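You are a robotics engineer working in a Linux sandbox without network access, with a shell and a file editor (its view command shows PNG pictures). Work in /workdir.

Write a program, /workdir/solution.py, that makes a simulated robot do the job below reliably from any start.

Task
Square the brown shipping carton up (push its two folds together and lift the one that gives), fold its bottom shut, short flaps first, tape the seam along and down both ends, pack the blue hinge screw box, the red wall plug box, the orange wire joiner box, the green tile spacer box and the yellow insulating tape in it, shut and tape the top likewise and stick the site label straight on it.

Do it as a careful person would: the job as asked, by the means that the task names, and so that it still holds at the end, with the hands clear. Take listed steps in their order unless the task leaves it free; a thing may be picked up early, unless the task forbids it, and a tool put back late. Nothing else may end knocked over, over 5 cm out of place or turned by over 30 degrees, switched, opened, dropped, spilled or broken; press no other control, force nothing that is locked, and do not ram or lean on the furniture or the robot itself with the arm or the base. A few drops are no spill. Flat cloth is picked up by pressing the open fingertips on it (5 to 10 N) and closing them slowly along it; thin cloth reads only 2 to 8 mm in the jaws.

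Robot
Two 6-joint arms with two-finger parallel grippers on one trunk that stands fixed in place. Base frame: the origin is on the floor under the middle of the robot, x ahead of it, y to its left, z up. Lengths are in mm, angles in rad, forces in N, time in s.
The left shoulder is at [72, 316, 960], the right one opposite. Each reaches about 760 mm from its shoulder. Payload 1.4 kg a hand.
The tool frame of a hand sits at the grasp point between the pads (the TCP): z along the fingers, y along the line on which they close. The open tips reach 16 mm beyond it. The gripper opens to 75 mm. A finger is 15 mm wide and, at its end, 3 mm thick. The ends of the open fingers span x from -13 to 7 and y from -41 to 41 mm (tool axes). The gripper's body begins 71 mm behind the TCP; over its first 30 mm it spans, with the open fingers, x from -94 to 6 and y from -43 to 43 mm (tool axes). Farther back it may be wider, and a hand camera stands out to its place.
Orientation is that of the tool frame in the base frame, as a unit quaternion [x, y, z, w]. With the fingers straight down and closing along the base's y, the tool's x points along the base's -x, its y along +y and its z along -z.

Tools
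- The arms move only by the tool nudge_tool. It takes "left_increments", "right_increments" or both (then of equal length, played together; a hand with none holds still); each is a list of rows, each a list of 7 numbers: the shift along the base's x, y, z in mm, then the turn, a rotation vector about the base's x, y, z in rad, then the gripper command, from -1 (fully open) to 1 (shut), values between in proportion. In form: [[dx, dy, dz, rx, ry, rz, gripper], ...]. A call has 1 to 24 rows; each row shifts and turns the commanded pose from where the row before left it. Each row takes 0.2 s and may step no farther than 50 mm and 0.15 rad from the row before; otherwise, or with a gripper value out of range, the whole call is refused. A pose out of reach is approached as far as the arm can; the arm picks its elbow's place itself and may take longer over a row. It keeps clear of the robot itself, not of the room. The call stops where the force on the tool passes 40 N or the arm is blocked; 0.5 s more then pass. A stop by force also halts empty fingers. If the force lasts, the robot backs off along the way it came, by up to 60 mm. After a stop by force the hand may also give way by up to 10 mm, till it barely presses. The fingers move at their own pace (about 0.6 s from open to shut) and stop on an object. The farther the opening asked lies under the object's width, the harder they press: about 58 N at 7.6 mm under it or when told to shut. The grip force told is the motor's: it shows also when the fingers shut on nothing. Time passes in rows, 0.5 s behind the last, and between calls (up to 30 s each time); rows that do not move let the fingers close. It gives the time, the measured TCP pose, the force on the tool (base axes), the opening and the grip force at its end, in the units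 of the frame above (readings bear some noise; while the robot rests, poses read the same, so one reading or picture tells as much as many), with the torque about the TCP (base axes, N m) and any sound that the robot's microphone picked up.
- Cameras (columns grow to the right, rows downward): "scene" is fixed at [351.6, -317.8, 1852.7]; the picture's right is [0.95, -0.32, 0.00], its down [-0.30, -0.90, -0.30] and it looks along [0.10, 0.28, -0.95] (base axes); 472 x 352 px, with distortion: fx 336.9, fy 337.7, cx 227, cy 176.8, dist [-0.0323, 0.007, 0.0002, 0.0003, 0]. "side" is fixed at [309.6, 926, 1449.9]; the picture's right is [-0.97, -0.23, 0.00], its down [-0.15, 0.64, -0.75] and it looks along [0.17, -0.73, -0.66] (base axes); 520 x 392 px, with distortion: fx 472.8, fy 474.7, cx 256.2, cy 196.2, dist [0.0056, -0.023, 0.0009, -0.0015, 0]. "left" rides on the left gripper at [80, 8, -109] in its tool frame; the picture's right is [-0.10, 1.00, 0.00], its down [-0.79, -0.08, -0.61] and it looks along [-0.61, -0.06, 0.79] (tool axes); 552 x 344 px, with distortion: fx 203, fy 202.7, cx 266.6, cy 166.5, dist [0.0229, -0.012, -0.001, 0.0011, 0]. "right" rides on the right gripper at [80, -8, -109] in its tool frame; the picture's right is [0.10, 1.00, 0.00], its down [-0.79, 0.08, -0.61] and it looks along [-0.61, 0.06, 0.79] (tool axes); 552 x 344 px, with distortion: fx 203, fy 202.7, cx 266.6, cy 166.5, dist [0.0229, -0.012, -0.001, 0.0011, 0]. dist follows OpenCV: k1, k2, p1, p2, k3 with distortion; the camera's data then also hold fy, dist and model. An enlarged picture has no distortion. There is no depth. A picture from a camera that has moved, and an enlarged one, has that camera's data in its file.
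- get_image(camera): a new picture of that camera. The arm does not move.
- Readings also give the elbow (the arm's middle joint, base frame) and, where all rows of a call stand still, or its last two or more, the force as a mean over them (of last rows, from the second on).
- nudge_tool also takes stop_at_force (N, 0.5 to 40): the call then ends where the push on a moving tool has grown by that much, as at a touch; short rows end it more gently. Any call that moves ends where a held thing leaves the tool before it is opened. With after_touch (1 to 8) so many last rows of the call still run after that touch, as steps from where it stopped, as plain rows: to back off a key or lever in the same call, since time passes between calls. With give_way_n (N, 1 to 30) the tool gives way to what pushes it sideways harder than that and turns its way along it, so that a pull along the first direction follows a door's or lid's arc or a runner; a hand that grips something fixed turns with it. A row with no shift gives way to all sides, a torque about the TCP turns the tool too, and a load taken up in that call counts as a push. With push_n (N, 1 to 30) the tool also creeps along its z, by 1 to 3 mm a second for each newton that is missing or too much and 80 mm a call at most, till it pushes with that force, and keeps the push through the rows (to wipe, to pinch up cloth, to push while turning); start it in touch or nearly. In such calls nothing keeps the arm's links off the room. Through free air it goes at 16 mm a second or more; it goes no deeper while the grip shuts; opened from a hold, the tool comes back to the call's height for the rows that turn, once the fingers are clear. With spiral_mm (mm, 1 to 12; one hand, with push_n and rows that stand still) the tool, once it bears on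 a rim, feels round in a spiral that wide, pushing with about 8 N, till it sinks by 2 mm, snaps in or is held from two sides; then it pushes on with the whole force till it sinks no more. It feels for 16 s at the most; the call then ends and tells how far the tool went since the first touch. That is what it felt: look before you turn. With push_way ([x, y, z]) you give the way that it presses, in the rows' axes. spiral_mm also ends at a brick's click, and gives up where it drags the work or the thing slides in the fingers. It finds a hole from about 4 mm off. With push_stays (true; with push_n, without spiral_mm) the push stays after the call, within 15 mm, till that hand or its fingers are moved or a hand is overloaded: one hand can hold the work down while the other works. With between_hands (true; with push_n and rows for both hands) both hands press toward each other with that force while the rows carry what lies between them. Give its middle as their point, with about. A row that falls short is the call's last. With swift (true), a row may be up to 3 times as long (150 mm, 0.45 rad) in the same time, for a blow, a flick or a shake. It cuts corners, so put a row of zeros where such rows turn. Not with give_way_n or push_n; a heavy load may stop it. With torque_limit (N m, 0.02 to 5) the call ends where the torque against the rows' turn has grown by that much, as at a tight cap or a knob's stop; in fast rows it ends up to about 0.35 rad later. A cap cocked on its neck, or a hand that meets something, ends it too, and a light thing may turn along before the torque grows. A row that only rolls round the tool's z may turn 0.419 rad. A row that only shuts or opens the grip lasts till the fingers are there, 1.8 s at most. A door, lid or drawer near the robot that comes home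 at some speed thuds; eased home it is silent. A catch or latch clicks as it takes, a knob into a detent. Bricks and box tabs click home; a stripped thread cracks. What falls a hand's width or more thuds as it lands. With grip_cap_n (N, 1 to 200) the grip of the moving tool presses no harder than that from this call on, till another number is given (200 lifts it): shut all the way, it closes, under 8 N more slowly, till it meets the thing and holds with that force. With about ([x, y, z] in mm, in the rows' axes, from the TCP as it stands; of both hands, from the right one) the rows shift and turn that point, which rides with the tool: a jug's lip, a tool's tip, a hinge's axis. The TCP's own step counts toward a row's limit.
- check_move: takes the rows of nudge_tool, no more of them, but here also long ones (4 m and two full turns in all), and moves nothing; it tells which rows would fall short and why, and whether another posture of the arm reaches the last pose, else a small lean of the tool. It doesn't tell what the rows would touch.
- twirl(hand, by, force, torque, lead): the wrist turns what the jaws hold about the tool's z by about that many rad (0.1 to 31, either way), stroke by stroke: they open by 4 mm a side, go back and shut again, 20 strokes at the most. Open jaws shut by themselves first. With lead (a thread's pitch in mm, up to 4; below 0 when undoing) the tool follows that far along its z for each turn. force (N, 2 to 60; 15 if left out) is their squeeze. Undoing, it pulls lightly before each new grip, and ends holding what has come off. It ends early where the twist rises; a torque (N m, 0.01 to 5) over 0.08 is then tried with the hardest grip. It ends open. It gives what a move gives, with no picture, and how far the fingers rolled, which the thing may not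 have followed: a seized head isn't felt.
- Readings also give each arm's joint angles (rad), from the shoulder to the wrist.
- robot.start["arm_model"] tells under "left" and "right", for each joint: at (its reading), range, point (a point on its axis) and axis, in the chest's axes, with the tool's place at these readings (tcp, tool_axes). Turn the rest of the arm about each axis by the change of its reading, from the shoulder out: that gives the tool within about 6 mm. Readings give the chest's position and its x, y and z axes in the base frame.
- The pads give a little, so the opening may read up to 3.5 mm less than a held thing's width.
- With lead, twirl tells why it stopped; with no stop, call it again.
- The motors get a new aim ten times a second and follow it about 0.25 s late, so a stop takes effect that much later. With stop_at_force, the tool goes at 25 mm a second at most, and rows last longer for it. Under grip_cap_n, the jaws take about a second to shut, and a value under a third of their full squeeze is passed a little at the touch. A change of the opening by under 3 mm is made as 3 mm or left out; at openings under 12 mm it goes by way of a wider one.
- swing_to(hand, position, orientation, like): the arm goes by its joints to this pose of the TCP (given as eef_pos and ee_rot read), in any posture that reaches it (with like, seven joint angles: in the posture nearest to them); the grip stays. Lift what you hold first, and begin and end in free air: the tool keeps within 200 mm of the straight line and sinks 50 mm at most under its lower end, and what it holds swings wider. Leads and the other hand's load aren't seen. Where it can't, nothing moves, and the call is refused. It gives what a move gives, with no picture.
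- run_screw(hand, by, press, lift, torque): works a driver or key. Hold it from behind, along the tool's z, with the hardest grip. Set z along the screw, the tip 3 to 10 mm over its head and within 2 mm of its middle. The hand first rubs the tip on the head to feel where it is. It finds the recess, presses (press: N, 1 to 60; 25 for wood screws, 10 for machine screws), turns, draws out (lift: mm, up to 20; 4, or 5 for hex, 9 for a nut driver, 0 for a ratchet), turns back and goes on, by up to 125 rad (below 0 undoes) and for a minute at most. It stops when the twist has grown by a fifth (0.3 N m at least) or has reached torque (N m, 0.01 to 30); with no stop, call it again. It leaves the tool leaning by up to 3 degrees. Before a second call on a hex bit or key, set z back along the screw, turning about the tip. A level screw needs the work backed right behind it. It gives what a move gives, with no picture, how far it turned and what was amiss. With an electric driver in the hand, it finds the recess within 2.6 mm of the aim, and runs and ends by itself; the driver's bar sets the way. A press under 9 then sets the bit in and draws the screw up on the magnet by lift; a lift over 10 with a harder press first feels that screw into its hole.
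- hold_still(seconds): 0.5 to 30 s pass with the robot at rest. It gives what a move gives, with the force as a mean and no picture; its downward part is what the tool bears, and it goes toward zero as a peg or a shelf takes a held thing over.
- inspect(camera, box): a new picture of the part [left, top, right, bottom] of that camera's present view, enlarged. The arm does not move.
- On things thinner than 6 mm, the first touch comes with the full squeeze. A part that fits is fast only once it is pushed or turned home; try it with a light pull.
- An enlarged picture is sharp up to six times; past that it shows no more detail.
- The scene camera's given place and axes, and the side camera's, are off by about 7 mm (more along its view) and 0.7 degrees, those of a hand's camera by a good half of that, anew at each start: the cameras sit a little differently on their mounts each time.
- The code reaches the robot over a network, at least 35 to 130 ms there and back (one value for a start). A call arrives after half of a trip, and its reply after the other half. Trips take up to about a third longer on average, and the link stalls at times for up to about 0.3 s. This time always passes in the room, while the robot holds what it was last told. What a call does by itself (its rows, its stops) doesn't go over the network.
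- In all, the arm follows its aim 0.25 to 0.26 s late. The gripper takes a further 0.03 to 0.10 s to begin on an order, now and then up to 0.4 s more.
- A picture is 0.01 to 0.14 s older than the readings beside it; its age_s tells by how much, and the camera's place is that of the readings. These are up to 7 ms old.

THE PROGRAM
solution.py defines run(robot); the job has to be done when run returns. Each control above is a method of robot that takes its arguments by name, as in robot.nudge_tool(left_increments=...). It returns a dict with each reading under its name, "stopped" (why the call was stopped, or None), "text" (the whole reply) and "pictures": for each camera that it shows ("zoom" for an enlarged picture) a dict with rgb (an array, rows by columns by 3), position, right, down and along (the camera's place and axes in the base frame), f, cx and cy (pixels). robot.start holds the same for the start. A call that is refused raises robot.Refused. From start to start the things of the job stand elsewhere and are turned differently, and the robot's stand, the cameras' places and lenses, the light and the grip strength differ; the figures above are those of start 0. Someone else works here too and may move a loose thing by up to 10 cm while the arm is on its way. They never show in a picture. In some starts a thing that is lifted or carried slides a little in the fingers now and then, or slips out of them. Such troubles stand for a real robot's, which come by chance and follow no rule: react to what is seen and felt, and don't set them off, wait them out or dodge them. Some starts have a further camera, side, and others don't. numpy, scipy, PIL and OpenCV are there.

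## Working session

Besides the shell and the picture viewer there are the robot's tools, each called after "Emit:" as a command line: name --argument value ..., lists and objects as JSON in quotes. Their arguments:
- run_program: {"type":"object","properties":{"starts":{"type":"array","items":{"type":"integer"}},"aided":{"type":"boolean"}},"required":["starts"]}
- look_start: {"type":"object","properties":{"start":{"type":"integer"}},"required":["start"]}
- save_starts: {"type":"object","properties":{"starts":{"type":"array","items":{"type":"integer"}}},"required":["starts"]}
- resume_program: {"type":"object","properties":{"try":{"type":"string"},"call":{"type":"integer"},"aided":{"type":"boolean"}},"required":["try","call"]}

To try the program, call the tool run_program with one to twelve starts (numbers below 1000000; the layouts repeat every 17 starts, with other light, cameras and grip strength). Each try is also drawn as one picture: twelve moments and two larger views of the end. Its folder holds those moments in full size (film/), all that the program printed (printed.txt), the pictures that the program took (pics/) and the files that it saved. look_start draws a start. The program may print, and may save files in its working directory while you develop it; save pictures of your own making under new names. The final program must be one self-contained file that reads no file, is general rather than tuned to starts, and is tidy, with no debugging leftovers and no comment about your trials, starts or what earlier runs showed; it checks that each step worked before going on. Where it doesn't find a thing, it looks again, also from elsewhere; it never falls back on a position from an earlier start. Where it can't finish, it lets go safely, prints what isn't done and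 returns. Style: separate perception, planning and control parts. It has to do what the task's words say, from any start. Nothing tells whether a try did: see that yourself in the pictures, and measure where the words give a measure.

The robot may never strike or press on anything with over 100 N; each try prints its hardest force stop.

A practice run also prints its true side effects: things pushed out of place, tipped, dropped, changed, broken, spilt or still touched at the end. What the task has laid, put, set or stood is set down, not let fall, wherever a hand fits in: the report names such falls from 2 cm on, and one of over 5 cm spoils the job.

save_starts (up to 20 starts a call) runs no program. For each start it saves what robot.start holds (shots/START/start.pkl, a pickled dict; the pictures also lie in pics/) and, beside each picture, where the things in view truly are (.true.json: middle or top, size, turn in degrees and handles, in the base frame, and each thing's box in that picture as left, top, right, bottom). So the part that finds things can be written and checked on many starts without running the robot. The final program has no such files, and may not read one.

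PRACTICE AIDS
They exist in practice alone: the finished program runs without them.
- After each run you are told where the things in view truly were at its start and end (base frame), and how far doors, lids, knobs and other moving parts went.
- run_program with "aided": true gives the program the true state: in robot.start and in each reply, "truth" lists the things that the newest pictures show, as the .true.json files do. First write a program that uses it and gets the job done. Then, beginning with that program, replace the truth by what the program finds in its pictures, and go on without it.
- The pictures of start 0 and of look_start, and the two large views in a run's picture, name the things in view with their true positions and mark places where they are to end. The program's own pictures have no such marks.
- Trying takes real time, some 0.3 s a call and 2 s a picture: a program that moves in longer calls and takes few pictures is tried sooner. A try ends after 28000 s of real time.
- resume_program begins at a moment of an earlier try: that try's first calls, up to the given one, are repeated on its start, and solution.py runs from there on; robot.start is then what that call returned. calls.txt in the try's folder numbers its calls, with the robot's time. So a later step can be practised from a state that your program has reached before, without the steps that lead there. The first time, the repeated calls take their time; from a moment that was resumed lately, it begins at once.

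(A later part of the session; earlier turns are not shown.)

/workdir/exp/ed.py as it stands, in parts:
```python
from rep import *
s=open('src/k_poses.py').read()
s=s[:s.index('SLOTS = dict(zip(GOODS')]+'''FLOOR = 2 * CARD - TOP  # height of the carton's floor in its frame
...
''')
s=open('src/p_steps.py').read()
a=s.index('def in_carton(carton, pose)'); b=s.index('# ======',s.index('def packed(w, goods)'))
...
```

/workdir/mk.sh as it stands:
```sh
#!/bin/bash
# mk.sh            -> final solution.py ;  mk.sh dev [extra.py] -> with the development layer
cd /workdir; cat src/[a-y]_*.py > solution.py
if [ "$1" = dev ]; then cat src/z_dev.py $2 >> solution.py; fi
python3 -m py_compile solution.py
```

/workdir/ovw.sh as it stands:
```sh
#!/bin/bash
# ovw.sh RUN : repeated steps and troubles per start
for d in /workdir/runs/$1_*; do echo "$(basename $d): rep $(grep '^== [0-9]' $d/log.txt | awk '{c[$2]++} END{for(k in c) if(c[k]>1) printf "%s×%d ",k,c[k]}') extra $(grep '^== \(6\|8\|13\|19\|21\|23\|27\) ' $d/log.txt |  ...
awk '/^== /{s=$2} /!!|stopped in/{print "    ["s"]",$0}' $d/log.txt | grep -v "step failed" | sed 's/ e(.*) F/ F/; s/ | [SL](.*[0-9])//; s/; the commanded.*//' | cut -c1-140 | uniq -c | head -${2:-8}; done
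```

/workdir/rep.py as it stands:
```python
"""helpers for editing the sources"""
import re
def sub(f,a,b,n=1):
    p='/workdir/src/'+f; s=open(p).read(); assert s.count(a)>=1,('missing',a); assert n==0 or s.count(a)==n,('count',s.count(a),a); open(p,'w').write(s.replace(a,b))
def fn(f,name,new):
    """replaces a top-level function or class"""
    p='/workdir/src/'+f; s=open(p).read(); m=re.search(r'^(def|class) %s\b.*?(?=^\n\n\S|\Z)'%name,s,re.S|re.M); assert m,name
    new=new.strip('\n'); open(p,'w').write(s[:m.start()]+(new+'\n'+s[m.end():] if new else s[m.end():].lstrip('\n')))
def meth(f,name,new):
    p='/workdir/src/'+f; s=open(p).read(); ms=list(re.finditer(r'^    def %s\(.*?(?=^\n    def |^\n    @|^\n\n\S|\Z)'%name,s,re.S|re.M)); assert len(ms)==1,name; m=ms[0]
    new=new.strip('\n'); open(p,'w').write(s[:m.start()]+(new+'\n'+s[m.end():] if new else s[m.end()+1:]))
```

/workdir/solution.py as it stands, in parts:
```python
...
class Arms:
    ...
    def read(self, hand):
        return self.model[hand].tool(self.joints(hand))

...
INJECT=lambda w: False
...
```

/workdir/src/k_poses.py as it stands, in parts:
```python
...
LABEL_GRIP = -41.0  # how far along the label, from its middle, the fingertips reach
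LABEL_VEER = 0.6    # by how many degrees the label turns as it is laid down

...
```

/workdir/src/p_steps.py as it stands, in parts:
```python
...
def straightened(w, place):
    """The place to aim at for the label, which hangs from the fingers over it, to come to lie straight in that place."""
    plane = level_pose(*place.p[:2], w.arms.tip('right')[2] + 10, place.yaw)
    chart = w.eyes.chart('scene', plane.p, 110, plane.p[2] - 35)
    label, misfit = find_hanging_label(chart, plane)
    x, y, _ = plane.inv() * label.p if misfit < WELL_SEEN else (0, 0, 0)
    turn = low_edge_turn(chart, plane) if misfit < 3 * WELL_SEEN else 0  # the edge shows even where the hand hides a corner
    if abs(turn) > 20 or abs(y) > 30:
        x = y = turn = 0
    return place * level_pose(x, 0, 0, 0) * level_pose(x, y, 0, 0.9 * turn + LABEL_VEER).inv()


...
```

Emit:
run_program --starts '[228,229,230,231,232,233,234,235,236,237,238,239]' --aided true

```text
start 228: the program ran to its end; ended at 1258 s after 911 calls; force stops 0; side effects: none; picture: runs/113_start228/film.png
truly, at the start (base frame, mm): brown shipping carton middle [463.0, 18.0, 742.0], turned -107.0 degrees; blue hinge screw box middle [353.0, 405.0, 759.0], turned 166.0 degrees; brown shipping carton inside top [421.0, 31.0, 828.0], turned -107.0 degrees; red wall plug box middle [424.0, 232.0, 760.0], turned -176.0 degrees; orange wire joiner box middle [457.0, 330.0, 758.0], turned 107.0 degrees; green tile spacer box middle [617.0, 207.0, 757.0], turned -137.0 degrees; yellow insulating tape middle [557.0, 375.0, 749.0], turned -154.0 degrees; site label middle [349.0, -523.0, 815.0], turned -104.0 degrees; label feeder middle [374.0, -529.0, 777.0], turned -104.0 degrees; red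 tape gun middle [496.0, -359.0, 769.0], turned -5.0 degrees; brown shipping carton right wall middle [403.0, -178.0, 745.0], turned to 2.0 degrees (shut 90.0, open 0.0); brown shipping carton right bottom flap middle [317.0, -151.0, 745.0], turned to -0.0 degrees (shut 90.0, open 0.0); brown shipping carton back wall middle [414.0, -144.0, 752.0], turned to 178.0 degrees (shut 90.0, open 0.0); brown shipping carton back bottom flap middle [324.0, -117.0, 752.0], turned to 0.0 degrees (shut 90.0, open 0.0); brown shipping carton back top flap middle [503.0, -172.0, 752.0], turned to 0.0 degrees (shut 90.0, open 0.0)
truly, at the end (base frame, mm): brown shipping carton middle [515.0, -12.0, 792.0], turned -89.0 degrees; blue hinge screw box middle [482.0, -83.0, 766.0], turned 89.0 degrees; brown shipping carton inside top [428.0, -14.0, 748.0], turned -89.0 degrees; red wall plug box middle [401.0, -82.0, 767.0], turned 92.0 degrees; orange wire joiner box middle [473.0, 16.0, 765.0], turned 83.0 degrees; green tile spacer box middle [396.0, 11.0, 763.0], turned 88.0 degrees; yellow insulating tape middle [443.0, -73.0, 796.0], turned -176.0 degrees; site label middle [389.0, -13.0, 845.0], turned 1.0 degrees; label feeder middle [374.0, -529.0, 777.0], turned -104.0 degrees; red tape gun middle [494.0, -369.0, 769.0], turned -5.0 degrees
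truly, parts that move: brown shipping carton right wall turns from 90 (shut) to 0 (open) degrees: 2 at the start, 2 to 135 on the way, 89.9 at the end; brown shipping carton right bottom flap turns from 90 (shut) to 0 (open) degrees: -0 at the start, -0 to 121.6 on the way, 89.7 at the end; brown shipping carton back wall turns from 90 (shut) to 0 (open) degrees: 178 at the start, 45 to 178 on the way, 90.1 at the end; brown shipping carton back bottom flap turns from 90 (shut) to 0 (open) degrees: 0 at the start, -13.2 to 90.3 on the way, 90 at the end; brown shipping carton back top flap turns from 90 (shut) to 0 (open) degrees: 0 at the start, -2 to 90.3 on the way, 90.1 at the end; brown shipping carton left bottom flap turns from 90 (shut) to 0 (open) degrees: 0 at the start, 0 to 120.8 on the way, 89.7 at the end; brown shipping carton left wall turns from 90 (shut) to 0 (open) degrees: 2 at the start, 2 to 90.6 on the way, 89.9 at the end; brown shipping carton front bottom flap turns from 90 (shut) to 0 (open) degrees: 0 at the start, -0.1 to 90.3 on the way, 90 at the end
reached the end, cpu 76

start 229: the program ran to its end; ended at 1146 s after 836 calls; force stops 0; side effects: none; picture: runs/113_start229/film.png
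truly, at the start (base frame, mm): brown shipping carton middle [470.0, 0.0, 742.0], turned -90.0 degrees; blue hinge screw box middle [334.0, 324.0, 759.0], turned 128.0 degrees; brown shipping carton inside top [425.0, 0.0, 828.0], turned -90.0 degrees; red wall plug box middle [338.0, 191.0, 760.0], turned 36.0 degrees; orange wire joiner box middle [647.0, 234.0, 758.0], turned 154.0 degrees; green tile spacer box middle [455.0, 246.0, 757.0], turned -9.0 degrees; yellow insulating tape middle [480.0, 332.0, 749.0], turned 23.0 degrees; site label middle [390.0, -515.0, 815.0], turned -90.0 degrees; brown shipping carton left bottom flap middle [380.0, 35.0, 749.0], turned to 0.0 degrees (shut 90.0, open 0.0); brown shipping carton back bottom flap middle [376.0, -170.0, 752.0], turned to 0.0 degrees (shut 90.0, open 0.0); brown shipping carton left wall middle [470.0, 35.0, 749.0], turned to 2.0 degrees (shut 90.0, open 0.0); brown shipping carton front bottom flap middle [376.0, 0.0, 742.0], turned to 0.0 degrees (shut 90.0, open 0.0); brown shipping carton left top flap middle [560.0, 35.0, 749.0], turned to 0.0 degrees (shut 90.0, open 0.0); brown shipping carton back wall middle [470.0, -170.0, 752.0], turned to 178.0 degrees (shut 90.0, open 0.0); brown shipping carton front top flap middle [564.0, 0.0, 742.0], turned to 0.0 degrees (shut 90.0, open 0.0); brown shipping carton back top flap middle [564.0, -170.0, 752.0], turned to 0.0 degrees (shut 90.0, open 0.0)
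truly, at the end (base frame, mm): brown shipping carton middle [521.0, -8.0, 792.0], turned -90.0 degrees; blue hinge screw box middle [480.0, -77.0, 766.0], turned 89.0 degrees; brown shipping carton inside top [434.0, -8.0, 748.0], turned -90.0 degrees; red wall plug box middle [402.0, -71.0, 767.0], turned -100.0 degrees; orange wire joiner box middle [483.0, 15.0, 764.0], turned 87.0 degrees; green tile spacer box middle [401.0, 25.0, 764.0], turned -89.0 degrees; yellow insulating tape middle [444.0, -68.0, 796.0], turned 9.0 degrees; site label middle [395.0, -9.0, 845.0], turned 0.0 degrees; label feeder middle [416.0, -515.0, 777.0], turned -90.0 degrees; red tape gun middle [500.0, -378.0, 769.0], turned 2.0 degrees
truly, parts that move: brown shipping carton left bottom flap turns from 90 (shut) to 0 (open) degrees: 0 at the start, -0.1 to 119.7 on the way, 89.7 at the end; brown shipping carton back bottom flap turns from 90 (shut) to 0 (open) degrees: 0 at the start, -13.6 to 90.3 on the way, 90 at the end; brown shipping carton left wall turns from 90 (shut) to 0 (open) degrees: 2 at the start, 2 to 89.8 on the way, 88.5 at the end; brown shipping carton front bottom flap turns from 90 (shut) to 0 (open) degrees: 0 at the start, -0.1 to 90.3 on the way, 90 at the end; brown shipping carton left top flap turns from 90 (shut) to 0 (open) degrees: 0 at the start, 0 to 120 on the way, 89.9 at the end; brown shipping carton back wall turns from 90 (shut) to 0 (open) degrees: 178 at the start, 45 to 178 on the way, 91.5 at the end; brown shipping carton front top flap turns from 90 (shut) to 0 (open) degrees: 0 at the start, -9.5 to 90.3 on the way, 90.1 at the end; brown shipping carton back top flap turns from 90 (shut) to 0 (open) degrees: 0 at the start, -1.5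 to 90.3 on the way, 90.2 at the end
reached the end, cpu 68

start 230: the program ran to its end; ended at 1100 s after 843 calls; force stops 0; side effects: none; picture: runs/113_start230/film.png
truly, at the start (base frame, mm): brown shipping carton middle [437.0, 26.0, 742.0], turned -83.0 degrees; blue hinge screw box middle [430.0, 354.0, 759.0], turned 91.0 degrees; brown shipping carton inside top [393.0, 20.0, 828.0], turned -83.0 degrees; red wall plug box middle [337.0, 292.0, 760.0], turned -115.0 degrees; orange wire joiner box middle [633.0, 298.0, 758.0], turned 80.0 degrees; green tile spacer box middle [538.0, 265.0, 757.0], turned 119.0 degrees; yellow insulating tape middle [641.0, 445.0, 749.0], turned 59.0 degrees; site label middle [450.0, -507.0, 815.0], turned -78.0 degrees; label feeder middle [476.0, -502.0, 777.0], turned -78.0 degrees; brown shipping carton right bottom flap middle [374.0, -189.0, 745.0], turned to -0.0 degrees (shut 90.0, open 0.0); brown shipping carton back bottom flap middle [366.0, -155.0, 752.0], turned to 0.0 degrees (shut 90.0, open 0.0); red tape gun middle [535.0, -323.0, 769.0], turned -9.0 degrees; brown shipping carton back wall middle [459.0, -143.0, 752.0], turned to 178.0 degrees (shut 90.0, open 0.0); brown shipping carton back top flap middle [552.0, -131.0, 752.0], turned to 0.0 degrees (shut 90.0, open 0.0)
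truly, at the end (base frame, mm): brown shipping carton middle [522.0, -9.0, 792.0], turned -90.0 degrees; blue hinge screw box middle [482.0, -79.0, 766.0], turned 89.0 degrees; brown shipping carton inside top [435.0, -8.0, 748.0], turned -90.0 degrees; red wall plug box middle [407.0, -78.0, 767.0], turned 89.0 degrees; orange wire joiner box middle [486.0, 18.0, 764.0], turned 86.0 degrees; green tile spacer box middle [404.0, 26.0, 764.0], turned 91.0 degrees; yellow insulating tape middle [447.0, -69.0, 796.0], turned -19.0 degrees; site label middle [397.0, -7.0, 845.0], turned 0.0 degrees; label feeder middle [476.0, -502.0, 777.0], turned -78.0 degrees
truly, parts that move: brown shipping carton right bottom flap turns from 90 (shut) to 0 (open) degrees: -0 at the start, -0 to 121.6 on the way, 89.7 at the end; brown shipping carton back bottom flap turns from 90 (shut) to 0 (open) degrees: 0 at the start, -13.4 to 90.3 on the way, 90 at the end; brown shipping carton back wall turns from 90 (shut) to 0 (open) degrees: 178 at the start, 45 to 178 on the way, 91.4 at the end; brown shipping carton back top flap turns from 90 (shut) to 0 (open) degrees: 0 at the start, -1.3 to 90.3 on the way, 90.1 at the end; brown shipping carton left wall turns from 90 (shut) to 0 (open) degrees: 2 at the start, 2 to 89.4 on the way, 88.6 at the end; brown shipping carton left top flap turns from 90 (shut) to 0 (open) degrees: 0 at the start, 0 to 118 on the way, 89.8 at the end; brown shipping carton left bottom flap turns from 90 (shut) to 0 (open) degrees: 0 at the start, -0.3 to 122.7 on the way, 89.7 at the end; brown shipping carton front top flap turns from 90 (shut) to 0 (open) degrees: 0 at the start, -8.9 to 90.3 on the way, 90.1 at the end
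reached the end, cpu 64

start 231: the program ran to its end; ended at 1108 s after 859 calls; force stops 0; side effects: none; picture: runs/113_start231/film.png
truly, at the start (base frame, mm): brown shipping carton middle [435.0, -19.0, 742.0], turned -99.0 degrees; blue hinge screw box middle [531.0, 406.0, 759.0], turned 177.0 degrees; brown shipping carton inside top [391.0, -12.0, 828.0], turned -99.0 degrees; red wall plug box middle [316.0, 202.0, 760.0], turned -4.0 degrees; orange wire joiner box middle [426.0, 370.0, 758.0], turned 85.0 degrees; green tile spacer box middle [559.0, 227.0, 757.0], turned 108.0 degrees; yellow insulating tape middle [271.0, 311.0, 749.0], turned -108.0 degrees; site label middle [373.0, -534.0, 815.0], turned -115.0 degrees; red tape gun middle [390.0, -395.0, 769.0], turned 0.0 degrees; label feeder middle [397.0, -545.0, 777.0], turned -115.0 degrees; brown shipping carton left bottom flap middle [352.0, 30.0, 749.0], turned to 0.0 degrees (shut 90.0, open 0.0); brown shipping carton left wall middle [441.0, 16.0, 749.0], turned to 2.0 degrees (shut 90.0, open 0.0); brown shipping carton front bottom flap middle [343.0, -4.0, 742.0], turned to 0.0 degrees (shut 90.0, open 0.0); brown shipping carton right bottom flap middle [314.0, -207.0, 745.0], turned to -0.0 degrees (shut 90.0, open 0.0); brown shipping carton right wall middle [403.0, -221.0, 745.0], turned to 2.0 degrees (shut 90.0, open 0.0); brown shipping carton back bottom flap middle [316.0, -172.0, 752.0], turned to 0.0 degrees (shut 90.0, open 0.0)
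truly, at the end (base frame, mm): brown shipping carton middle [520.0, -9.0, 792.0], turned -90.0 degrees; blue hinge screw box middle [480.0, -78.0, 766.0], turned 90.0 degrees; brown shipping carton inside top [433.0, -9.0, 748.0], turned -90.0 degrees; red wall plug box middle [402.0, -81.0, 767.0], turned -90.0 degrees; orange wire joiner box middle [486.0, 13.0, 764.0], turned -88.0 degrees; green tile spacer box middle [402.0, 17.0, 764.0], turned -89.0 degrees; yellow insulating tape middle [441.0, -68.0, 796.0], turned -131.0 degrees; site label middle [395.0, -17.0, 845.0], turned -1.0 degrees; label feeder middle [397.0, -545.0, 777.0], turned -115.0 degrees; red tape gun middle [396.0, -409.0, 769.0], turned 0.0 degrees
truly, parts that move: brown shipping carton left bottom flap turns from 90 (shut) to 0 (open) degrees: 0 at the start, -0.4 to 121.5 on the way, 89.7 at the end; brown shipping carton left wall turns from 90 (shut) to 0 (open) degrees: 2 at the start, 2 to 89.7 on the way, 87.8 at the end; brown shipping carton front bottom flap turns from 90 (shut) to 0 (open) degrees: 0 at the start, -0.1 to 90.3 on the way, 90 at the end; brown shipping carton right bottom flap turns from 90 (shut) to 0 (open) degrees: -0 at the start, -0 to 121 on the way, 89.7 at the end; brown shipping carton right wall turns from 90 (shut) to 0 (open) degrees: 2 at the start, 2 to 135 on the way, 87.8 at the end; brown shipping carton back bottom flap turns from 90 (shut) to 0 (open) degrees: 0 at the start, -13.3 to 90.3 on the way, 90 at the end; brown shipping carton back wall turns from 90 (shut) to 0 (open) degrees: 178 at the start, 45 to 178 on the way, 92.2 at the end; brown shipping carton back top flap turns from 90 (shut) to 0 (open) degrees: 0 at the start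, -1.9 to 90.3 on the way, 90.1 at the end
reached the end, cpu 70

start 232: the program ran to its end; ended at 1086 s after 824 calls; force stops 0; side effects: none; picture: runs/113_start232/film.png
truly, at the start (base frame, mm): brown shipping carton middle [420.0, 0.0, 742.0], turned -90.0 degrees; blue hinge screw box middle [291.0, 390.0, 759.0], turned -43.0 degrees; brown shipping carton inside top [375.0, 0.0, 828.0], turned -90.0 degrees; red wall plug box middle [340.0, 195.0, 760.0], turned -2.0 degrees; orange wire joiner box middle [301.0, 267.0, 758.0], turned -178.0 degrees; green tile spacer box middle [478.0, 179.0, 757.0], turned -174.0 degrees; yellow insulating tape middle [590.0, 227.0, 749.0], turned 121.0 degrees; site label middle [340.0, -515.0, 815.0], turned -90.0 degrees; brown shipping carton back bottom flap middle [326.0, -170.0, 752.0], turned to 0.0 degrees (shut 90.0, open 0.0); brown shipping carton back wall middle [420.0, -170.0, 752.0], turned to 178.0 degrees (shut 90.0, open 0.0); brown shipping carton front bottom flap middle [326.0, 0.0, 742.0], turned to 0.0 degrees (shut 90.0, open 0.0); brown shipping carton left bottom flap middle [330.0, 35.0, 749.0], turned to 0.0 degrees (shut 90.0, open 0.0); brown shipping carton left wall middle [420.0, 35.0, 749.0], turned to 2.0 degrees (shut 90.0, open 0.0); brown shipping carton back top flap middle [514.0, -170.0, 752.0], turned to 0.0 degrees (shut 90.0, open 0.0); brown shipping carton front top flap middle [514.0, 0.0, 742.0], turned to 0.0 degrees (shut 90.0, open 0.0); brown shipping carton left top flap middle [510.0, 35.0, 749.0], turned to 0.0 degrees (shut 90.0, open 0.0)
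truly, at the end (base frame, mm): brown shipping carton middle [524.0, -7.0, 792.0], turned -91.0 degrees; blue hinge screw box middle [484.0, -74.0, 766.0], turned -92.0 degrees; brown shipping carton inside top [438.0, -6.0, 748.0], turned -91.0 degrees; red wall plug box middle [407.0, -65.0, 767.0], turned -85.0 degrees; orange wire joiner box middle [486.0, 21.0, 764.0], turned 87.0 degrees; green tile spacer box middle [412.0, 28.0, 764.0], turned 89.0 degrees; yellow insulating tape middle [447.0, -65.0, 796.0], turned 30.0 degrees; site label middle [395.0, -7.0, 845.0], turned -3.0 degrees; label feeder middle [366.0, -515.0, 777.0], turned -90.0 degrees; red tape gun middle [446.0, -381.0, 769.0], turned 2.0 degrees
truly, parts that move: brown shipping carton back bottom flap turns from 90 (shut) to 0 (open) degrees: 0 at the start, -13.2 to 90.3 on the way, 90 at the end; brown shipping carton back wall turns from 90 (shut) to 0 (open) degrees: 178 at the start, 45 to 178 on the way, 91.8 at the end; brown shipping carton front bottom flap turns from 90 (shut) to 0 (open) degrees: 0 at the start, -0.2 to 90.3 on the way, 90 at the end; brown shipping carton left bottom flap turns from 90 (shut) to 0 (open) degrees: 0 at the start, -0.9 to 120.9 on the way, 89.7 at the end; brown shipping carton left wall turns from 90 (shut) to 0 (open) degrees: 2 at the start, 2 to 89.4 on the way, 88.2 at the end; brown shipping carton back top flap turns from 90 (shut) to 0 (open) degrees: 0 at the start, -2 to 90.3 on the way, 90.1 at the end; brown shipping carton front top flap turns from 90 (shut) to 0 (open) degrees: 0 at the start, -8.3 to 90.3 on the way, 90.1 at the end; brown shipping carton left top flap turns from 90 (shut) to 0 (open) degrees: 0 at the start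, 0 to 120 on the way, 89.8 at the end
reached the end, cpu 65

start 233: the program ran to its end; ended at 1295 s after 1040 calls; force stops 0; side effects: none; picture: runs/113_start233/film.png
truly, at the start (base frame, mm): brown shipping carton middle [377.0, 121.0, 742.0], turned -75.0 degrees; blue hinge screw box middle [359.0, 471.0, 759.0], turned 131.0 degrees; brown shipping carton inside top [334.0, 110.0, 828.0], turned -75.0 degrees; red wall plug box middle [513.0, 355.0, 760.0], turned -79.0 degrees; orange wire joiner box middle [508.0, 530.0, 758.0], turned 128.0 degrees; green tile spacer box middle [638.0, 459.0, 757.0], turned -112.0 degrees; yellow insulating tape middle [354.0, 373.0, 749.0], turned 176.0 degrees; site label middle [490.0, -396.0, 815.0], turned -81.0 degrees; brown shipping carton back bottom flap middle [329.0, -67.0, 752.0], turned to 0.0 degrees (shut 90.0, open 0.0); brown shipping carton front bottom flap middle [286.0, 97.0, 742.0], turned to 0.0 degrees (shut 90.0, open 0.0); brown shipping carton left bottom flap middle [281.0, 132.0, 749.0], turned to 0.0 degrees (shut 90.0, open 0.0); brown shipping carton back wall middle [420.0, -44.0, 752.0], turned to 178.0 degrees (shut 90.0, open 0.0); brown shipping carton left wall middle [368.0, 155.0, 749.0], turned to 2.0 degrees (shut 90.0, open 0.0); brown shipping carton left top flap middle [456.0, 177.0, 749.0], turned to 0.0 degrees (shut 90.0, open 0.0); brown shipping carton front top flap middle [468.0, 144.0, 742.0], turned to 0.0 degrees (shut 90.0, open 0.0); brown shipping carton back top flap middle [511.0, -20.0, 752.0], turned to 0.0 degrees (shut 90.0, open 0.0)
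truly, at the end (base frame, mm): brown shipping carton middle [518.0, -13.0, 792.0], turned -90.0 degrees; blue hinge screw box middle [479.0, -80.0, 766.0], turned 88.0 degrees; brown shipping carton inside top [431.0, -13.0, 748.0], turned -90.0 degrees; red wall plug box middle [400.0, -79.0, 767.0], turned -91.0 degrees; orange wire joiner box middle [476.0, 18.0, 765.0], turned -97.0 degrees; green tile spacer box middle [398.0, 15.0, 763.0], turned 89.0 degrees; yellow insulating tape middle [443.0, -72.0, 796.0], turned 73.0 degrees; site label middle [390.0, -10.0, 845.0], turned -1.0 degrees; label feeder middle [515.0, -392.0, 777.0], turned -81.0 degrees
truly, parts that move: brown shipping carton back bottom flap turns from 90 (shut) to 0 (open) degrees: 0 at the start, -13.3 to 90.3 on the way, 90 at the end; brown shipping carton front bottom flap turns from 90 (shut) to 0 (open) degrees: 0 at the start, 0 to 90.3 on the way, 90 at the end; brown shipping carton left bottom flap turns from 90 (shut) to 0 (open) degrees: 0 at the start, -0.3 to 119.3 on the way, 89.7 at the end; brown shipping carton back wall turns from 90 (shut) to 0 (open) degrees: 178 at the start, 45 to 178 on the way, 90.4 at the end; brown shipping carton left wall turns from 90 (shut) to 0 (open) degrees: 2 at the start, 2 to 89.6 on the way, 89.6 at the end; brown shipping carton left top flap turns from 90 (shut) to 0 (open) degrees: 0 at the start, 0 to 114.6 on the way, 89.8 at the end; brown shipping carton front top flap turns from 90 (shut) to 0 (open) degrees: 0 at the start, -7.9 to 90.3 on the way, 90.1 at the end; brown shipping carton back top flap turns from 90 (shut) to 0 (open) degrees: 0 at the start, -1.1 to 90.3 on the way, 89.9 at the end
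reached the end, cpu 81

start 234: the program ran to its end; ended at 1308 s after 1055 calls; force stops 0; side effects: none; picture: runs/113_start234/film.png
truly, at the start (base frame, mm): brown shipping carton middle [370.0, 0.0, 742.0], turned -90.0 degrees; blue hinge screw box middle [246.0, 322.0, 759.0], turned -175.0 degrees; brown shipping carton inside top [325.0, 0.0, 828.0], turned -90.0 degrees; red wall plug box middle [274.0, 216.0, 760.0], turned -159.0 degrees; orange wire joiner box middle [346.0, 375.0, 758.0], turned 93.0 degrees; green tile spacer box middle [393.0, 260.0, 757.0], turned -102.0 degrees; yellow insulating tape middle [517.0, 308.0, 749.0], turned -164.0 degrees; site label middle [290.0, -515.0, 815.0], turned -90.0 degrees; brown shipping carton front bottom flap middle [276.0, 0.0, 742.0], turned to 0.0 degrees (shut 90.0, open 0.0); brown shipping carton back bottom flap middle [276.0, -170.0, 752.0], turned to 0.0 degrees (shut 90.0, open 0.0); brown shipping carton left bottom flap middle [280.0, 35.0, 749.0], turned to 0.0 degrees (shut 90.0, open 0.0); brown shipping carton back wall middle [370.0, -170.0, 752.0], turned to 178.0 degrees (shut 90.0, open 0.0); brown shipping carton right bottom flap middle [280.0, -205.0, 745.0], turned to -0.0 degrees (shut 90.0, open 0.0); brown shipping carton left wall middle [370.0, 35.0, 749.0], turned to 2.0 degrees (shut 90.0, open 0.0); brown shipping carton right wall middle [370.0, -205.0, 745.0], turned to 2.0 degrees (shut 90.0, open 0.0); brown shipping carton left top flap middle [460.0, 35.0, 749.0], turned to 0.0 degrees (shut 90.0, open 0.0)
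truly, at the end (base frame, mm): brown shipping carton middle [514.0, -18.0, 792.0], turned -93.0 degrees; blue hinge screw box middle [469.0, -84.0, 766.0], turned 90.0 degrees; brown shipping carton inside top [427.0, -13.0, 748.0], turned -93.0 degrees; red wall plug box middle [391.0, -80.0, 767.0], turned 87.0 degrees; orange wire joiner box middle [471.0, 12.0, 764.0], turned 82.0 degrees; green tile spacer box middle [401.0, 23.0, 764.0], turned -93.0 degrees; yellow insulating tape middle [433.0, -71.0, 796.0], turned 153.0 degrees; site label middle [383.0, -15.0, 845.0], turned -6.0 degrees; label feeder middle [316.0, -515.0, 777.0], turned -90.0 degrees; red tape gun middle [397.0, -377.0, 769.0], turned 3.0 degrees
truly, parts that move: brown shipping carton front bottom flap turns from 90 (shut) to 0 (open) degrees: 0 at the start, -0.1 to 90.3 on the way, 90 at the end; brown shipping carton back bottom flap turns from 90 (shut) to 0 (open) degrees: 0 at the start, -13.3 to 90.3 on the way, 90 at the end; brown shipping carton left bottom flap turns from 90 (shut) to 0 (open) degrees: 0 at the start, -0.4 to 121.1 on the way, 89.7 at the end; brown shipping carton back wall turns from 90 (shut) to 0 (open) degrees: 178 at the start, 45 to 178 on the way, 91.5 at the end; brown shipping carton right bottom flap turns from 90 (shut) to 0 (open) degrees: -0 at the start, -0 to 119.9 on the way, 89.7 at the end; brown shipping carton left wall turns from 90 (shut) to 0 (open) degrees: 2 at the start, 2 to 90.1 on the way, 88.5 at the end; brown shipping carton right wall turns from 90 (shut) to 0 (open) degrees: 2 at the start, 2 to 135 on the way, 88.5 at the end; brown shipping carton left top flap turns from 90 (shut) to 0 (open) degrees: 0 at the start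, -0.7 to 128.2 on the way, 90 at the end
reached the end, cpu 94

start 235: the program ran to its end; ended at 1093 s after 838 calls; force stops 0; side effects: none; picture: runs/113_start235/film.png
truly, at the start (base frame, mm): brown shipping carton middle [393.0, -15.0, 742.0], turned -82.0 degrees; blue hinge screw box middle [431.0, 293.0, 759.0], turned 123.0 degrees; brown shipping carton inside top [349.0, -21.0, 828.0], turned -82.0 degrees; red wall plug box middle [434.0, 170.0, 760.0], turned -9.0 degrees; orange wire joiner box middle [330.0, 293.0, 758.0], turned 76.0 degrees; green tile spacer box middle [567.0, 261.0, 757.0], turned -98.0 degrees; yellow insulating tape middle [699.0, 267.0, 749.0], turned 84.0 degrees; site label middle [354.0, -528.0, 815.0], turned -120.0 degrees; label feeder middle [376.0, -541.0, 777.0], turned -120.0 degrees; red tape gun middle [450.0, -359.0, 769.0], turned -2.0 degrees; brown shipping carton right bottom flap middle [332.0, -230.0, 745.0], turned to -0.0 degrees (shut 90.0, open 0.0); brown shipping carton back bottom flap middle [324.0, -196.0, 752.0], turned to 0.0 degrees (shut 90.0, open 0.0); brown shipping carton back wall middle [417.0, -183.0, 752.0], turned to 178.0 degrees (shut 90.0, open 0.0); brown shipping carton back top flap middle [509.0, -170.0, 752.0], turned to 0.0 degrees (shut 90.0, open 0.0)
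truly, at the end (base frame, mm): brown shipping carton middle [521.0, -6.0, 792.0], turned -91.0 degrees; blue hinge screw box middle [484.0, -73.0, 766.0], turned 89.0 degrees; brown shipping carton inside top [434.0, -5.0, 748.0], turned -91.0 degrees; red wall plug box middle [407.0, -72.0, 767.0], turned -90.0 degrees; orange wire joiner box middle [484.0, 24.0, 765.0], turned 83.0 degrees; green tile spacer box middle [406.0, 30.0, 764.0], turned -93.0 degrees; yellow insulating tape middle [447.0, -64.0, 796.0], turned 8.0 degrees; site label middle [393.0, -12.0, 845.0], turned -2.0 degrees; label feeder middle [376.0, -541.0, 777.0], turned -120.0 degrees; red tape gun middle [450.0, -366.0, 769.0], turned -2.0 degrees
truly, parts that move: brown shipping carton right bottom flap turns from 90 (shut) to 0 (open) degrees: -0 at the start, -0 to 113.9 on the way, 89.7 at the end; brown shipping carton back bottom flap turns from 90 (shut) to 0 (open) degrees: 0 at the start, -13.5 to 90.3 on the way, 90 at the end; brown shipping carton back wall turns from 90 (shut) to 0 (open) degrees: 178 at the start, 45 to 178 on the way, 90.7 at the end; brown shipping carton back top flap turns from 90 (shut) to 0 (open) degrees: 0 at the start, -0.8 to 90.3 on the way, 90.1 at the end; brown shipping carton left top flap turns from 90 (shut) to 0 (open) degrees: 0 at the start, 0 to 121.7 on the way, 89.9 at the end; brown shipping carton left wall turns from 90 (shut) to 0 (open) degrees: 2 at the start, 2 to 89.9 on the way, 89.3 at the end; brown shipping carton front top flap turns from 90 (shut) to 0 (open) degrees: 0 at the start, -9.4 to 90.3 on the way, 90.1 at the end; brown shipping carton left bottom flap turns from 90 (shut) to 0 (open) degrees: 0 at the start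, 0 to 122.7 on the way, 89.7 at the end
reached the end, cpu 66

start 236: the program ran to its end; ended at 1092 s after 813 calls; force stops 0; side effects: none; picture: runs/113_start236/film.png
truly, at the start (base frame, mm): brown shipping carton middle [404.0, -20.0, 742.0], turned -103.0 degrees; blue hinge screw box middle [299.0, 359.0, 759.0], turned 53.0 degrees; brown shipping carton inside top [361.0, -10.0, 828.0], turned -103.0 degrees; red wall plug box middle [407.0, 364.0, 760.0], turned -74.0 degrees; orange wire joiner box middle [536.0, 200.0, 758.0], turned 97.0 degrees; green tile spacer box middle [339.0, 230.0, 757.0], turned 58.0 degrees; yellow insulating tape middle [555.0, 367.0, 749.0], turned -28.0 degrees; site label middle [403.0, -553.0, 815.0], turned -109.0 degrees; label feeder middle [428.0, -561.0, 777.0], turned -109.0 degrees; brown shipping carton right wall middle [360.0, -220.0, 745.0], turned to 2.0 degrees (shut 90.0, open 0.0); brown shipping carton right bottom flap middle [272.0, -200.0, 745.0], turned to -0.0 degrees (shut 90.0, open 0.0); brown shipping carton right top flap middle [447.0, -240.0, 745.0], turned to -0.0 degrees (shut 90.0, open 0.0); brown shipping carton back wall middle [367.0, -186.0, 752.0], turned to 178.0 degrees (shut 90.0, open 0.0); red tape gun middle [523.0, -356.0, 769.0], turned 0.0 degrees; brown shipping carton back bottom flap middle [276.0, -165.0, 752.0], turned to 0.0 degrees (shut 90.0, open 0.0); brown shipping carton back top flap middle [459.0, -206.0, 752.0], turned to 0.0 degrees (shut 90.0, open 0.0)
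truly, at the end (base frame, mm): brown shipping carton middle [521.0, -15.0, 792.0], turned -90.0 degrees; blue hinge screw box middle [484.0, -84.0, 766.0], turned -92.0 degrees; brown shipping carton inside top [435.0, -15.0, 748.0], turned -90.0 degrees; orange wire joiner box middle [481.0, 10.0, 764.0], turned -87.0 degrees; green tile spacer box middle [401.0, 23.0, 764.0], turned -91.0 degrees; yellow insulating tape middle [446.0, -73.0, 796.0], turned -44.0 degrees; site label middle [394.0, -13.0, 845.0], turned 0.0 degrees; label feeder middle [428.0, -561.0, 777.0], turned -109.0 degrees; red tape gun middle [524.0, -366.0, 769.0], turned 0.0 degrees
truly, parts that move: brown shipping carton right wall turns from 90 (shut) to 0 (open) degrees: 2 at the start, 2 to 135 on the way, 89.9 at the end; brown shipping carton right bottom flap turns from 90 (shut) to 0 (open) degrees: -0 at the start, -0 to 119.1 on the way, 89.7 at the end; brown shipping carton right top flap turns from 90 (shut) to 0 (open) degrees: -0 at the start, -0 to 111.5 on the way, 89.9 at the end; brown shipping carton back wall turns from 90 (shut) to 0 (open) degrees: 178 at the start, 45 to 178 on the way, 90.1 at the end; brown shipping carton back bottom flap turns from 90 (shut) to 0 (open) degrees: 0 at the start, -14.4 to 90.3 on the way, 90 at the end; brown shipping carton back top flap turns from 90 (shut) to 0 (open) degrees: 0 at the start, -0.1 to 90.3 on the way, 90.1 at the end; brown shipping carton left bottom flap turns from 90 (shut) to 0 (open) degrees: 0 at the start, -0.1 to 120.9 on the way, 89.7 at the end; brown shipping carton left wall turns from 90 (shut) to 0 (open) degrees: 2 at the start, 2 to 90 on the way, 89.9 at the end
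reached the end, cpu 66

start 237: the program ran to its end; ended at 1179 s after 884 calls; force stops 0; side effects: none; picture: runs/113_start237/film.png
truly, at the start (base frame, mm): brown shipping carton middle [520.0, 50.0, 742.0], turned -90.0 degrees; blue hinge screw box middle [462.0, 410.0, 759.0], turned 132.0 degrees; brown shipping carton inside top [475.0, 50.0, 828.0], turned -90.0 degrees; red wall plug box middle [440.0, 245.0, 760.0], turned -2.0 degrees; orange wire joiner box middle [567.0, 318.0, 758.0], turned 176.0 degrees; green tile spacer box middle [672.0, 232.0, 757.0], turned 41.0 degrees; yellow insulating tape middle [634.0, 423.0, 749.0], turned -103.0 degrees; site label middle [440.0, -465.0, 815.0], turned -90.0 degrees; brown shipping carton back bottom flap middle [426.0, -120.0, 752.0], turned to 0.0 degrees (shut 90.0, open 0.0); brown shipping carton front bottom flap middle [426.0, 50.0, 742.0], turned to 0.0 degrees (shut 90.0, open 0.0); brown shipping carton left bottom flap middle [430.0, 85.0, 749.0], turned to 0.0 degrees (shut 90.0, open 0.0); brown shipping carton right bottom flap middle [430.0, -155.0, 745.0], turned to -0.0 degrees (shut 90.0, open 0.0); brown shipping carton back wall middle [520.0, -120.0, 752.0], turned to 178.0 degrees (shut 90.0, open 0.0); brown shipping carton left wall middle [520.0, 85.0, 749.0], turned to 2.0 degrees (shut 90.0, open 0.0); brown shipping carton right wall middle [520.0, -155.0, 745.0], turned to 2.0 degrees (shut 90.0, open 0.0); brown shipping carton back top flap middle [614.0, -120.0, 752.0], turned to 0.0 degrees (shut 90.0, open 0.0)
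truly, at the end (base frame, mm): brown shipping carton middle [517.0, -7.0, 792.0], turned -91.0 degrees; blue hinge screw box middle [481.0, -78.0, 766.0], turned 90.0 degrees; brown shipping carton inside top [430.0, -6.0, 748.0], turned -91.0 degrees; red wall plug box middle [396.0, -78.0, 767.0], turned -89.0 degrees; orange wire joiner box middle [477.0, 16.0, 764.0], turned 84.0 degrees; green tile spacer box middle [401.0, 17.0, 763.0], turned -90.0 degrees; yellow insulating tape middle [439.0, -71.0, 796.0], turned -175.0 degrees; site label middle [387.0, -8.0, 845.0], turned -1.0 degrees; label feeder middle [466.0, -465.0, 777.0], turned -90.0 degrees
truly, parts that move: brown shipping carton back bottom flap turns from 90 (shut) to 0 (open) degrees: 0 at the start, -13.2 to 90.3 on the way, 90 at the end; brown shipping carton front bottom flap turns from 90 (shut) to 0 (open) degrees: 0 at the start, -0.1 to 90.3 on the way, 90 at the end; brown shipping carton left bottom flap turns from 90 (shut) to 0 (open) degrees: 0 at the start, 0 to 122 on the way, 89.7 at the end; brown shipping carton right bottom flap turns from 90 (shut) to 0 (open) degrees: -0 at the start, -0 to 119.2 on the way, 89.7 at the end; brown shipping carton back wall turns from 90 (shut) to 0 (open) degrees: 178 at the start, 45 to 178 on the way, 92.3 at the end; brown shipping carton left wall turns from 90 (shut) to 0 (open) degrees: 2 at the start, 2 to 89.7 on the way, 87.7 at the end; brown shipping carton right wall turns from 90 (shut) to 0 (open) degrees: 2 at the start, 2 to 135 on the way, 87.7 at the end; brown shipping carton back top flap turns from 90 (shut) to 0 (open) degrees: 0 at the start, -1.8 to 90.3 on the way, 90.2 at the end
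reached the end, cpu 71

start 238: the program ran to its end; ended at 1354 s after 991 calls; force stops 0; side effects: none; picture: runs/113_start238/film.png
truly, at the start (base frame, mm): blue hinge screw box middle [398.0, 312.0, 759.0], turned 68.0 degrees; brown shipping carton inside top [475.0, 100.0, 828.0], turned -90.0 degrees; red wall plug box middle [418.0, 500.0, 760.0], turned -6.0 degrees; orange wire joiner box middle [703.0, 355.0, 758.0], turned -160.0 degrees; green tile spacer box middle [525.0, 311.0, 757.0], turned -90.0 degrees; yellow insulating tape middle [632.0, 482.0, 749.0], turned -110.0 degrees; site label middle [440.0, -415.0, 815.0], turned -90.0 degrees; brown shipping carton back bottom flap middle [426.0, -70.0, 752.0], turned to 0.0 degrees (shut 90.0, open 0.0); brown shipping carton right bottom flap middle [430.0, -105.0, 745.0], turned to -0.0 degrees (shut 90.0, open 0.0); brown shipping carton front bottom flap middle [426.0, 100.0, 742.0], turned to 0.0 degrees (shut 90.0, open 0.0); brown shipping carton left bottom flap middle [430.0, 135.0, 749.0], turned to 0.0 degrees (shut 90.0, open 0.0); brown shipping carton back wall middle [520.0, -70.0, 752.0], turned to 178.0 degrees (shut 90.0, open 0.0); brown shipping carton right wall middle [520.0, -105.0, 745.0], turned to 2.0 degrees (shut 90.0, open 0.0); brown shipping carton left wall middle [520.0, 135.0, 749.0], turned to 2.0 degrees (shut 90.0, open 0.0); brown shipping carton back top flap middle [614.0, -70.0, 752.0], turned to 0.0 degrees (shut 90.0, open 0.0); brown shipping carton right top flap middle [610.0, -105.0, 745.0], turned to -0.0 degrees (shut 90.0, open 0.0)
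truly, at the end (base frame, mm): brown shipping carton middle [509.0, -11.0, 792.0], turned -88.0 degrees; blue hinge screw box middle [473.0, -81.0, 766.0], turned -89.0 degrees; brown shipping carton inside top [422.0, -14.0, 748.0], turned -88.0 degrees; red wall plug box middle [395.0, -81.0, 767.0], turned -87.0 degrees; orange wire joiner box middle [464.0, 14.0, 764.0], turned 89.0 degrees; green tile spacer box middle [388.0, 18.0, 764.0], turned -90.0 degrees; yellow insulating tape middle [419.0, -73.0, 797.0], turned 158.0 degrees; site label middle [382.0, -18.0, 845.0], turned 1.0 degrees; label feeder middle [466.0, -415.0, 777.0], turned -90.0 degrees
truly, parts that move: brown shipping carton back bottom flap turns from 90 (shut) to 0 (open) degrees: 0 at the start, -12.6 to 90.3 on the way, 90 at the end; brown shipping carton right bottom flap turns from 90 (shut) to 0 (open) degrees: -0 at the start, -0 to 122 on the way, 89.7 at the end; brown shipping carton front bottom flap turns from 90 (shut) to 0 (open) degrees: 0 at the start, -0.1 to 90.3 on the way, 90 at the end; brown shipping carton left bottom flap turns from 90 (shut) to 0 (open) degrees: 0 at the start, -0.2 to 118.8 on the way, 89.7 at the end; brown shipping carton back wall turns from 90 (shut) to 0 (open) degrees: 178 at the start, 45 to 178 on the way, 91 at the end; brown shipping carton right wall turns from 90 (shut) to 0 (open) degrees: 2 at the start, 2 to 135 on the way, 89 at the end; brown shipping carton left wall turns from 90 (shut) to 0 (open) degrees: 2 at the start, 2 to 90.1 on the way, 89 at the end; brown shipping carton back top flap turns from 90 (shut) to 0 (open) degrees: 0 at the start, -1.5 to 90.3 on the way, 90.1 at the end
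reached the end, cpu 103

start 239: the program ran to its end; ended at 1190 s after 941 calls; force stops 0; side effects: none; picture: runs/113_start239/film.png
truly, at the start (base frame, mm): blue hinge screw box middle [350.0, 421.0, 759.0], turned -91.0 degrees; brown shipping carton inside top [425.0, 50.0, 828.0], turned -90.0 degrees; red wall plug box middle [390.0, 245.0, 760.0], turned -2.0 degrees; orange wire joiner box middle [492.0, 441.0, 758.0], turned -33.0 degrees; green tile spacer box middle [606.0, 247.0, 757.0], turned 48.0 degrees; yellow insulating tape middle [635.0, 362.0, 749.0], turned -11.0 degrees; site label middle [390.0, -465.0, 815.0], turned -90.0 degrees; brown shipping carton back bottom flap middle [376.0, -120.0, 752.0], turned to 0.0 degrees (shut 90.0, open 0.0); brown shipping carton front bottom flap middle [376.0, 50.0, 742.0], turned to 0.0 degrees (shut 90.0, open 0.0); brown shipping carton left bottom flap middle [380.0, 85.0, 749.0], turned to 0.0 degrees (shut 90.0, open 0.0); brown shipping carton back wall middle [470.0, -120.0, 752.0], turned to 178.0 degrees (shut 90.0, open 0.0); brown shipping carton left wall middle [470.0, 85.0, 749.0], turned to 2.0 degrees (shut 90.0, open 0.0); brown shipping carton back top flap middle [564.0, -120.0, 752.0], turned to 0.0 degrees (shut 90.0, open 0.0); brown shipping carton front top flap middle [564.0, 50.0, 742.0], turned to 0.0 degrees (shut 90.0, open 0.0); brown shipping carton left top flap middle [560.0, 85.0, 749.0], turned to 0.0 degrees (shut 90.0, open 0.0); red tape gun middle [494.0, -341.0, 769.0], turned 2.0 degrees
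truly, at the end (base frame, mm): brown shipping carton middle [527.0, -11.0, 792.0], turned -91.0 degrees; brown shipping carton inside top [440.0, -9.0, 748.0], turned -91.0 degrees; red wall plug box middle [409.0, -79.0, 767.0], turned -91.0 degrees; orange wire joiner box middle [487.0, 12.0, 764.0], turned -93.0 degrees; green tile spacer box middle [411.0, 21.0, 764.0], turned -90.0 degrees; yellow insulating tape middle [449.0, -68.0, 796.0], turned -70.0 degrees; site label middle [401.0, -9.0, 845.0], turned -2.0 degrees; label feeder middle [416.0, -465.0, 777.0], turned -90.0 degrees; red tape gun middle [498.0, -330.0, 769.0], turned 2.0 degrees
truly, parts that move: brown shipping carton back bottom flap turns from 90 (shut) to 0 (open) degrees: 0 at the start, -13.2 to 90.3 on the way, 90 at the end; brown shipping carton front bottom flap turns from 90 (shut) to 0 (open) degrees: 0 at the start, -0.1 to 90.3 on the way, 90 at the end; brown shipping carton left bottom flap turns from 90 (shut) to 0 (open) degrees: 0 at the start, -0.2 to 119.1 on the way, 89.7 at the end; brown shipping carton back wall turns from 90 (shut) to 0 (open) degrees: 178 at the start, 45 to 178 on the way, 91.7 at the end; brown shipping carton left wall turns from 90 (shut) to 0 (open) degrees: 2 at the start, 2 to 90.2 on the way, 88.3 at the end; brown shipping carton back top flap turns from 90 (shut) to 0 (open) degrees: 0 at the start, -2 to 90.3 on the way, 90.2 at the end; brown shipping carton front top flap turns from 90 (shut) to 0 (open) degrees: 0 at the start, -9.1 to 90.3 on the way, 90.2 at the end; brown shipping carton left top flap turns from 90 (shut) to 0 (open) degrees: 0 at the start, 0 to 121.5 on the way, 89.9 at the end
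reached the end, cpu 79
```

```bash
cd /workdir && for d in runs/113_start*; do echo -n "$(basename $d) "; grep -h "LABEL" $d/log.txt | grep -v "at .* False" | cut -c1-120 | paste - - | cut -c1-170; done; ./ovw.sh 113 2>&1 | cut -c1-220 | head -70
```

```text
113_start228    LABEL seen off (0 0 0) 0.6 true (-40 3) yaw -1	   LABEL at (-39 1) yaw 0 True
113_start229    LABEL seen off (0 4 0) 0.4 true (-43 9) yaw 0	   LABEL at (-39 -1) yaw 0 True
113_start230    LABEL seen off (0 2 0) -0.9 true (-39 5) yaw -1	   LABEL at (-38 1) yaw 0 True
113_start231    LABEL seen off (0 0 0) 1.9 true (-37 -2) yaw 1	   LABEL at (-38 -8) yaw -1 True
113_start232    LABEL seen off (0 0 0) 3.8 true (-38 7) yaw 3	   LABEL at (-43 -1) yaw -2 True
113_start233    LABEL seen off (0 -1 0) 1.2 true (-36 11) yaw 1	   LABEL at (-41 3) yaw -1 True
113_start234    LABEL seen off (0 -4 0) 4.3 true (-36 8) yaw 3	   LABEL at (-44 -2) yaw -3 True
113_start235    LABEL seen off (0 0 0) 3.5 true (-39 -2) yaw 3	   LABEL at (-41 -7) yaw -1 True
113_start236    LABEL seen off (0 2 0) 0.5 true (-39 8) yaw -1	   LABEL at (-41 2) yaw 0 True
113_start237    LABEL seen off (0 1 0) -0.0 true (-40 7) yaw 0	   LABEL at (-43 -2) yaw 0 True
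113_start238    LABEL seen off (0 -1 0) 0.7 true (-38 4) yaw 0	   LABEL at (-40 -4) yaw -1 True
113_start239    LABEL seen off (0 -9 0) -3.2 true (-30 3) yaw -6	   LABEL at (-39 0) yaw -1 True
113_start228: rep 1×2 17×3  extra  0 thud
      1     [17] #552 set_down:8 L(507 174 962) F(4 -0 2) w26.6 stopped in row 9 (left hand): the held thing left the tool
113_start229: rep 16×2  extra  0 thud
113_start230: rep  extra  0 thud
113_start231: rep 15×2  extra  0 thud
113_start232: rep  extra  0 thud
113_start233: rep 17×2  extra  0 thud
113_start234: rep 10×2 14×2 15×2  extra  1 thud
      1     [10] #303 tape_left_half:9 R(548 -398 1146) F(0 -1 -0) w0.0 heard: thud stopped in row 7 (right hand): the held thing left the tool
113_start235: rep  extra 8  0 thud
113_start236: rep  extra  0 thud
113_start237: rep 16×2 17×2  extra  0 thud
113_start238: rep 16×2 19×2 25×2  extra 6 19 19  0 thud
      1     [17]    !! carton seen wrongly
      1     [18]    !! carton seen wrongly
      2     [19]    !! carton seen wrongly
113_start239: rep 15×2 17×2  extra 6  0 thud
      1     [15] #459 set_down:8 L(361 249 822) F(-1 -0 1) w5.6 stopped in row 1 (left hand): the held thing left the tool
      1     [17] #558 set_down:9 L(476 299 819) F(1 0 1) w27.2 stopped in row 4 (left hand): the held thing left the tool
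```

```bash
cd /workdir && export OMP_NUM_THREADS=1 && python3 - <<'EOF'
from rep import *
sub('k_poses.py','LABEL_VEER = 0.6 ','LABEL_VEER = 0.4 ')
sub('p_steps.py','0.9 * turn + LABEL_VEER','0.85 * turn + LABEL_VEER')
EOF
./mk.sh && python3 lint.py | cut -c1-160 | head -4 && python3 -c "
import ast,re
s=open('solution.py').read(); ast.parse(s)
print('dev words:', re.findall(r'truth|SPY|pickle|open\(|INJECT|glob',s))" && cp solution.py bak/solution_114.py && rm -rf bak/src_114 && cp -r src bak/src_114 && md5sum solution.py && tail -22 solution.py; grep -n -B3 -A1 "seen wrongly" runs/113_start238/log.txt | cut -c1-200 | head -24
```

```text
unused top: ['run']
dups []
unused attrs []
lines 2854 longest 144 over 140: 12 over 130: 73
dev words: []
251f0129cff8fadcb9b5bebf4d024dea  solution.py

    def set_gun_down():
        if w.arms.load['right']:
            put_gun_back(w)

    for act in (w.recover, set_goods_down, set_gun_down, w.stand_back):
        try:
            act()
        except Exception as trouble:
            print('While letting go: %s.' % trouble)


def run(robot):
    w = Work(robot)
    for index, step in enumerate(STEPS):
        try:
            w.carry_out(step)
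        except Exception as trouble:
            print('Gave up at %s: %s.' % (step.name, trouble))
            print('Not done: %s.' % '; '.join(dict.fromkeys(step.name for step in STEPS[index:])))
            break
    let_go(w)
284-#554 set_down:29 L(410 8 1002) e(-4 2 -6) F(-1 2 -2) w63.1 | S(426 -13) y-1.0 s2 (1 1 -0 -1)
285-#556 carton:4 L(285 515 1063) e(-3 2 -1) F(0 -1 -0) w63.1
286-   SEEN S(415 -10) y-0.1 s2 (-3 -8 1 -2)  TRUE S(426 -13) y-1.0 s2 (1 1 -0 -1) fits (0.84 0.98 1.00 0.91) 27 1.00
287:   !! carton seen wrongly
288-== 18 packing the yellow insulating tape (resume at 556, t=771)
--
299-#583 set_down:29 L(418 -73 1035) e(-3 -0 -6) F(-2 1 -2) w65.0
300-#585 carton:4 L(285 514 1063) e(-2 1 -1) F(-2 -0 -2) w65.0
301-   SEEN S(415 -10) y-0.0 s2 (-3 -8 1 -3)  TRUE S(426 -13) y-1.0 s2 (1 1 -0 -1) fits (0.91 1.01 0.99 0.98) 27 1.02
302:   !! carton seen wrongly
303-== 19 setting the carton in place (resume at 585, t=814)
--
309-#601 carton:4 L(286 515 1059) e(-1 2 -5) F(-0 -1 -2) w0.0
310-#603 carton:4 R(290 -514 1065) e(0 -1 -2) F(-1 1 -2) w0.0
311-   SEEN S(468 -12) y-3.1 s2 (-4 15 1 -3)  TRUE S(445 -15) y-3.0 s2 (1 1 -0 -1) fits (0.93 0.86 1.01 0.93) 53 1.04
312:   !! carton seen wrongly
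313-== 19 setting the carton in place (resume at 603, t=846)
--
318-#616 carton:4 R(291 -512 1063) e(1 1 -3) F(1 0 -0) w0.0
319-#618 carton:4 L(285 517 1061) e(-2 4 -3) F(-0 -1 -1) w0.0
320-   SEEN S(434 -10) y0.5 s2 (-4 6 2 -4)  TRUE S(423 -15) y0.0 s2 (1 1 -0 -1) fits (0.95 0.95 0.92 0.96) 53 1.03
321:   !! carton seen wrongly
322-== 20 folding the top's left flap (resume at 618, t=877)
```

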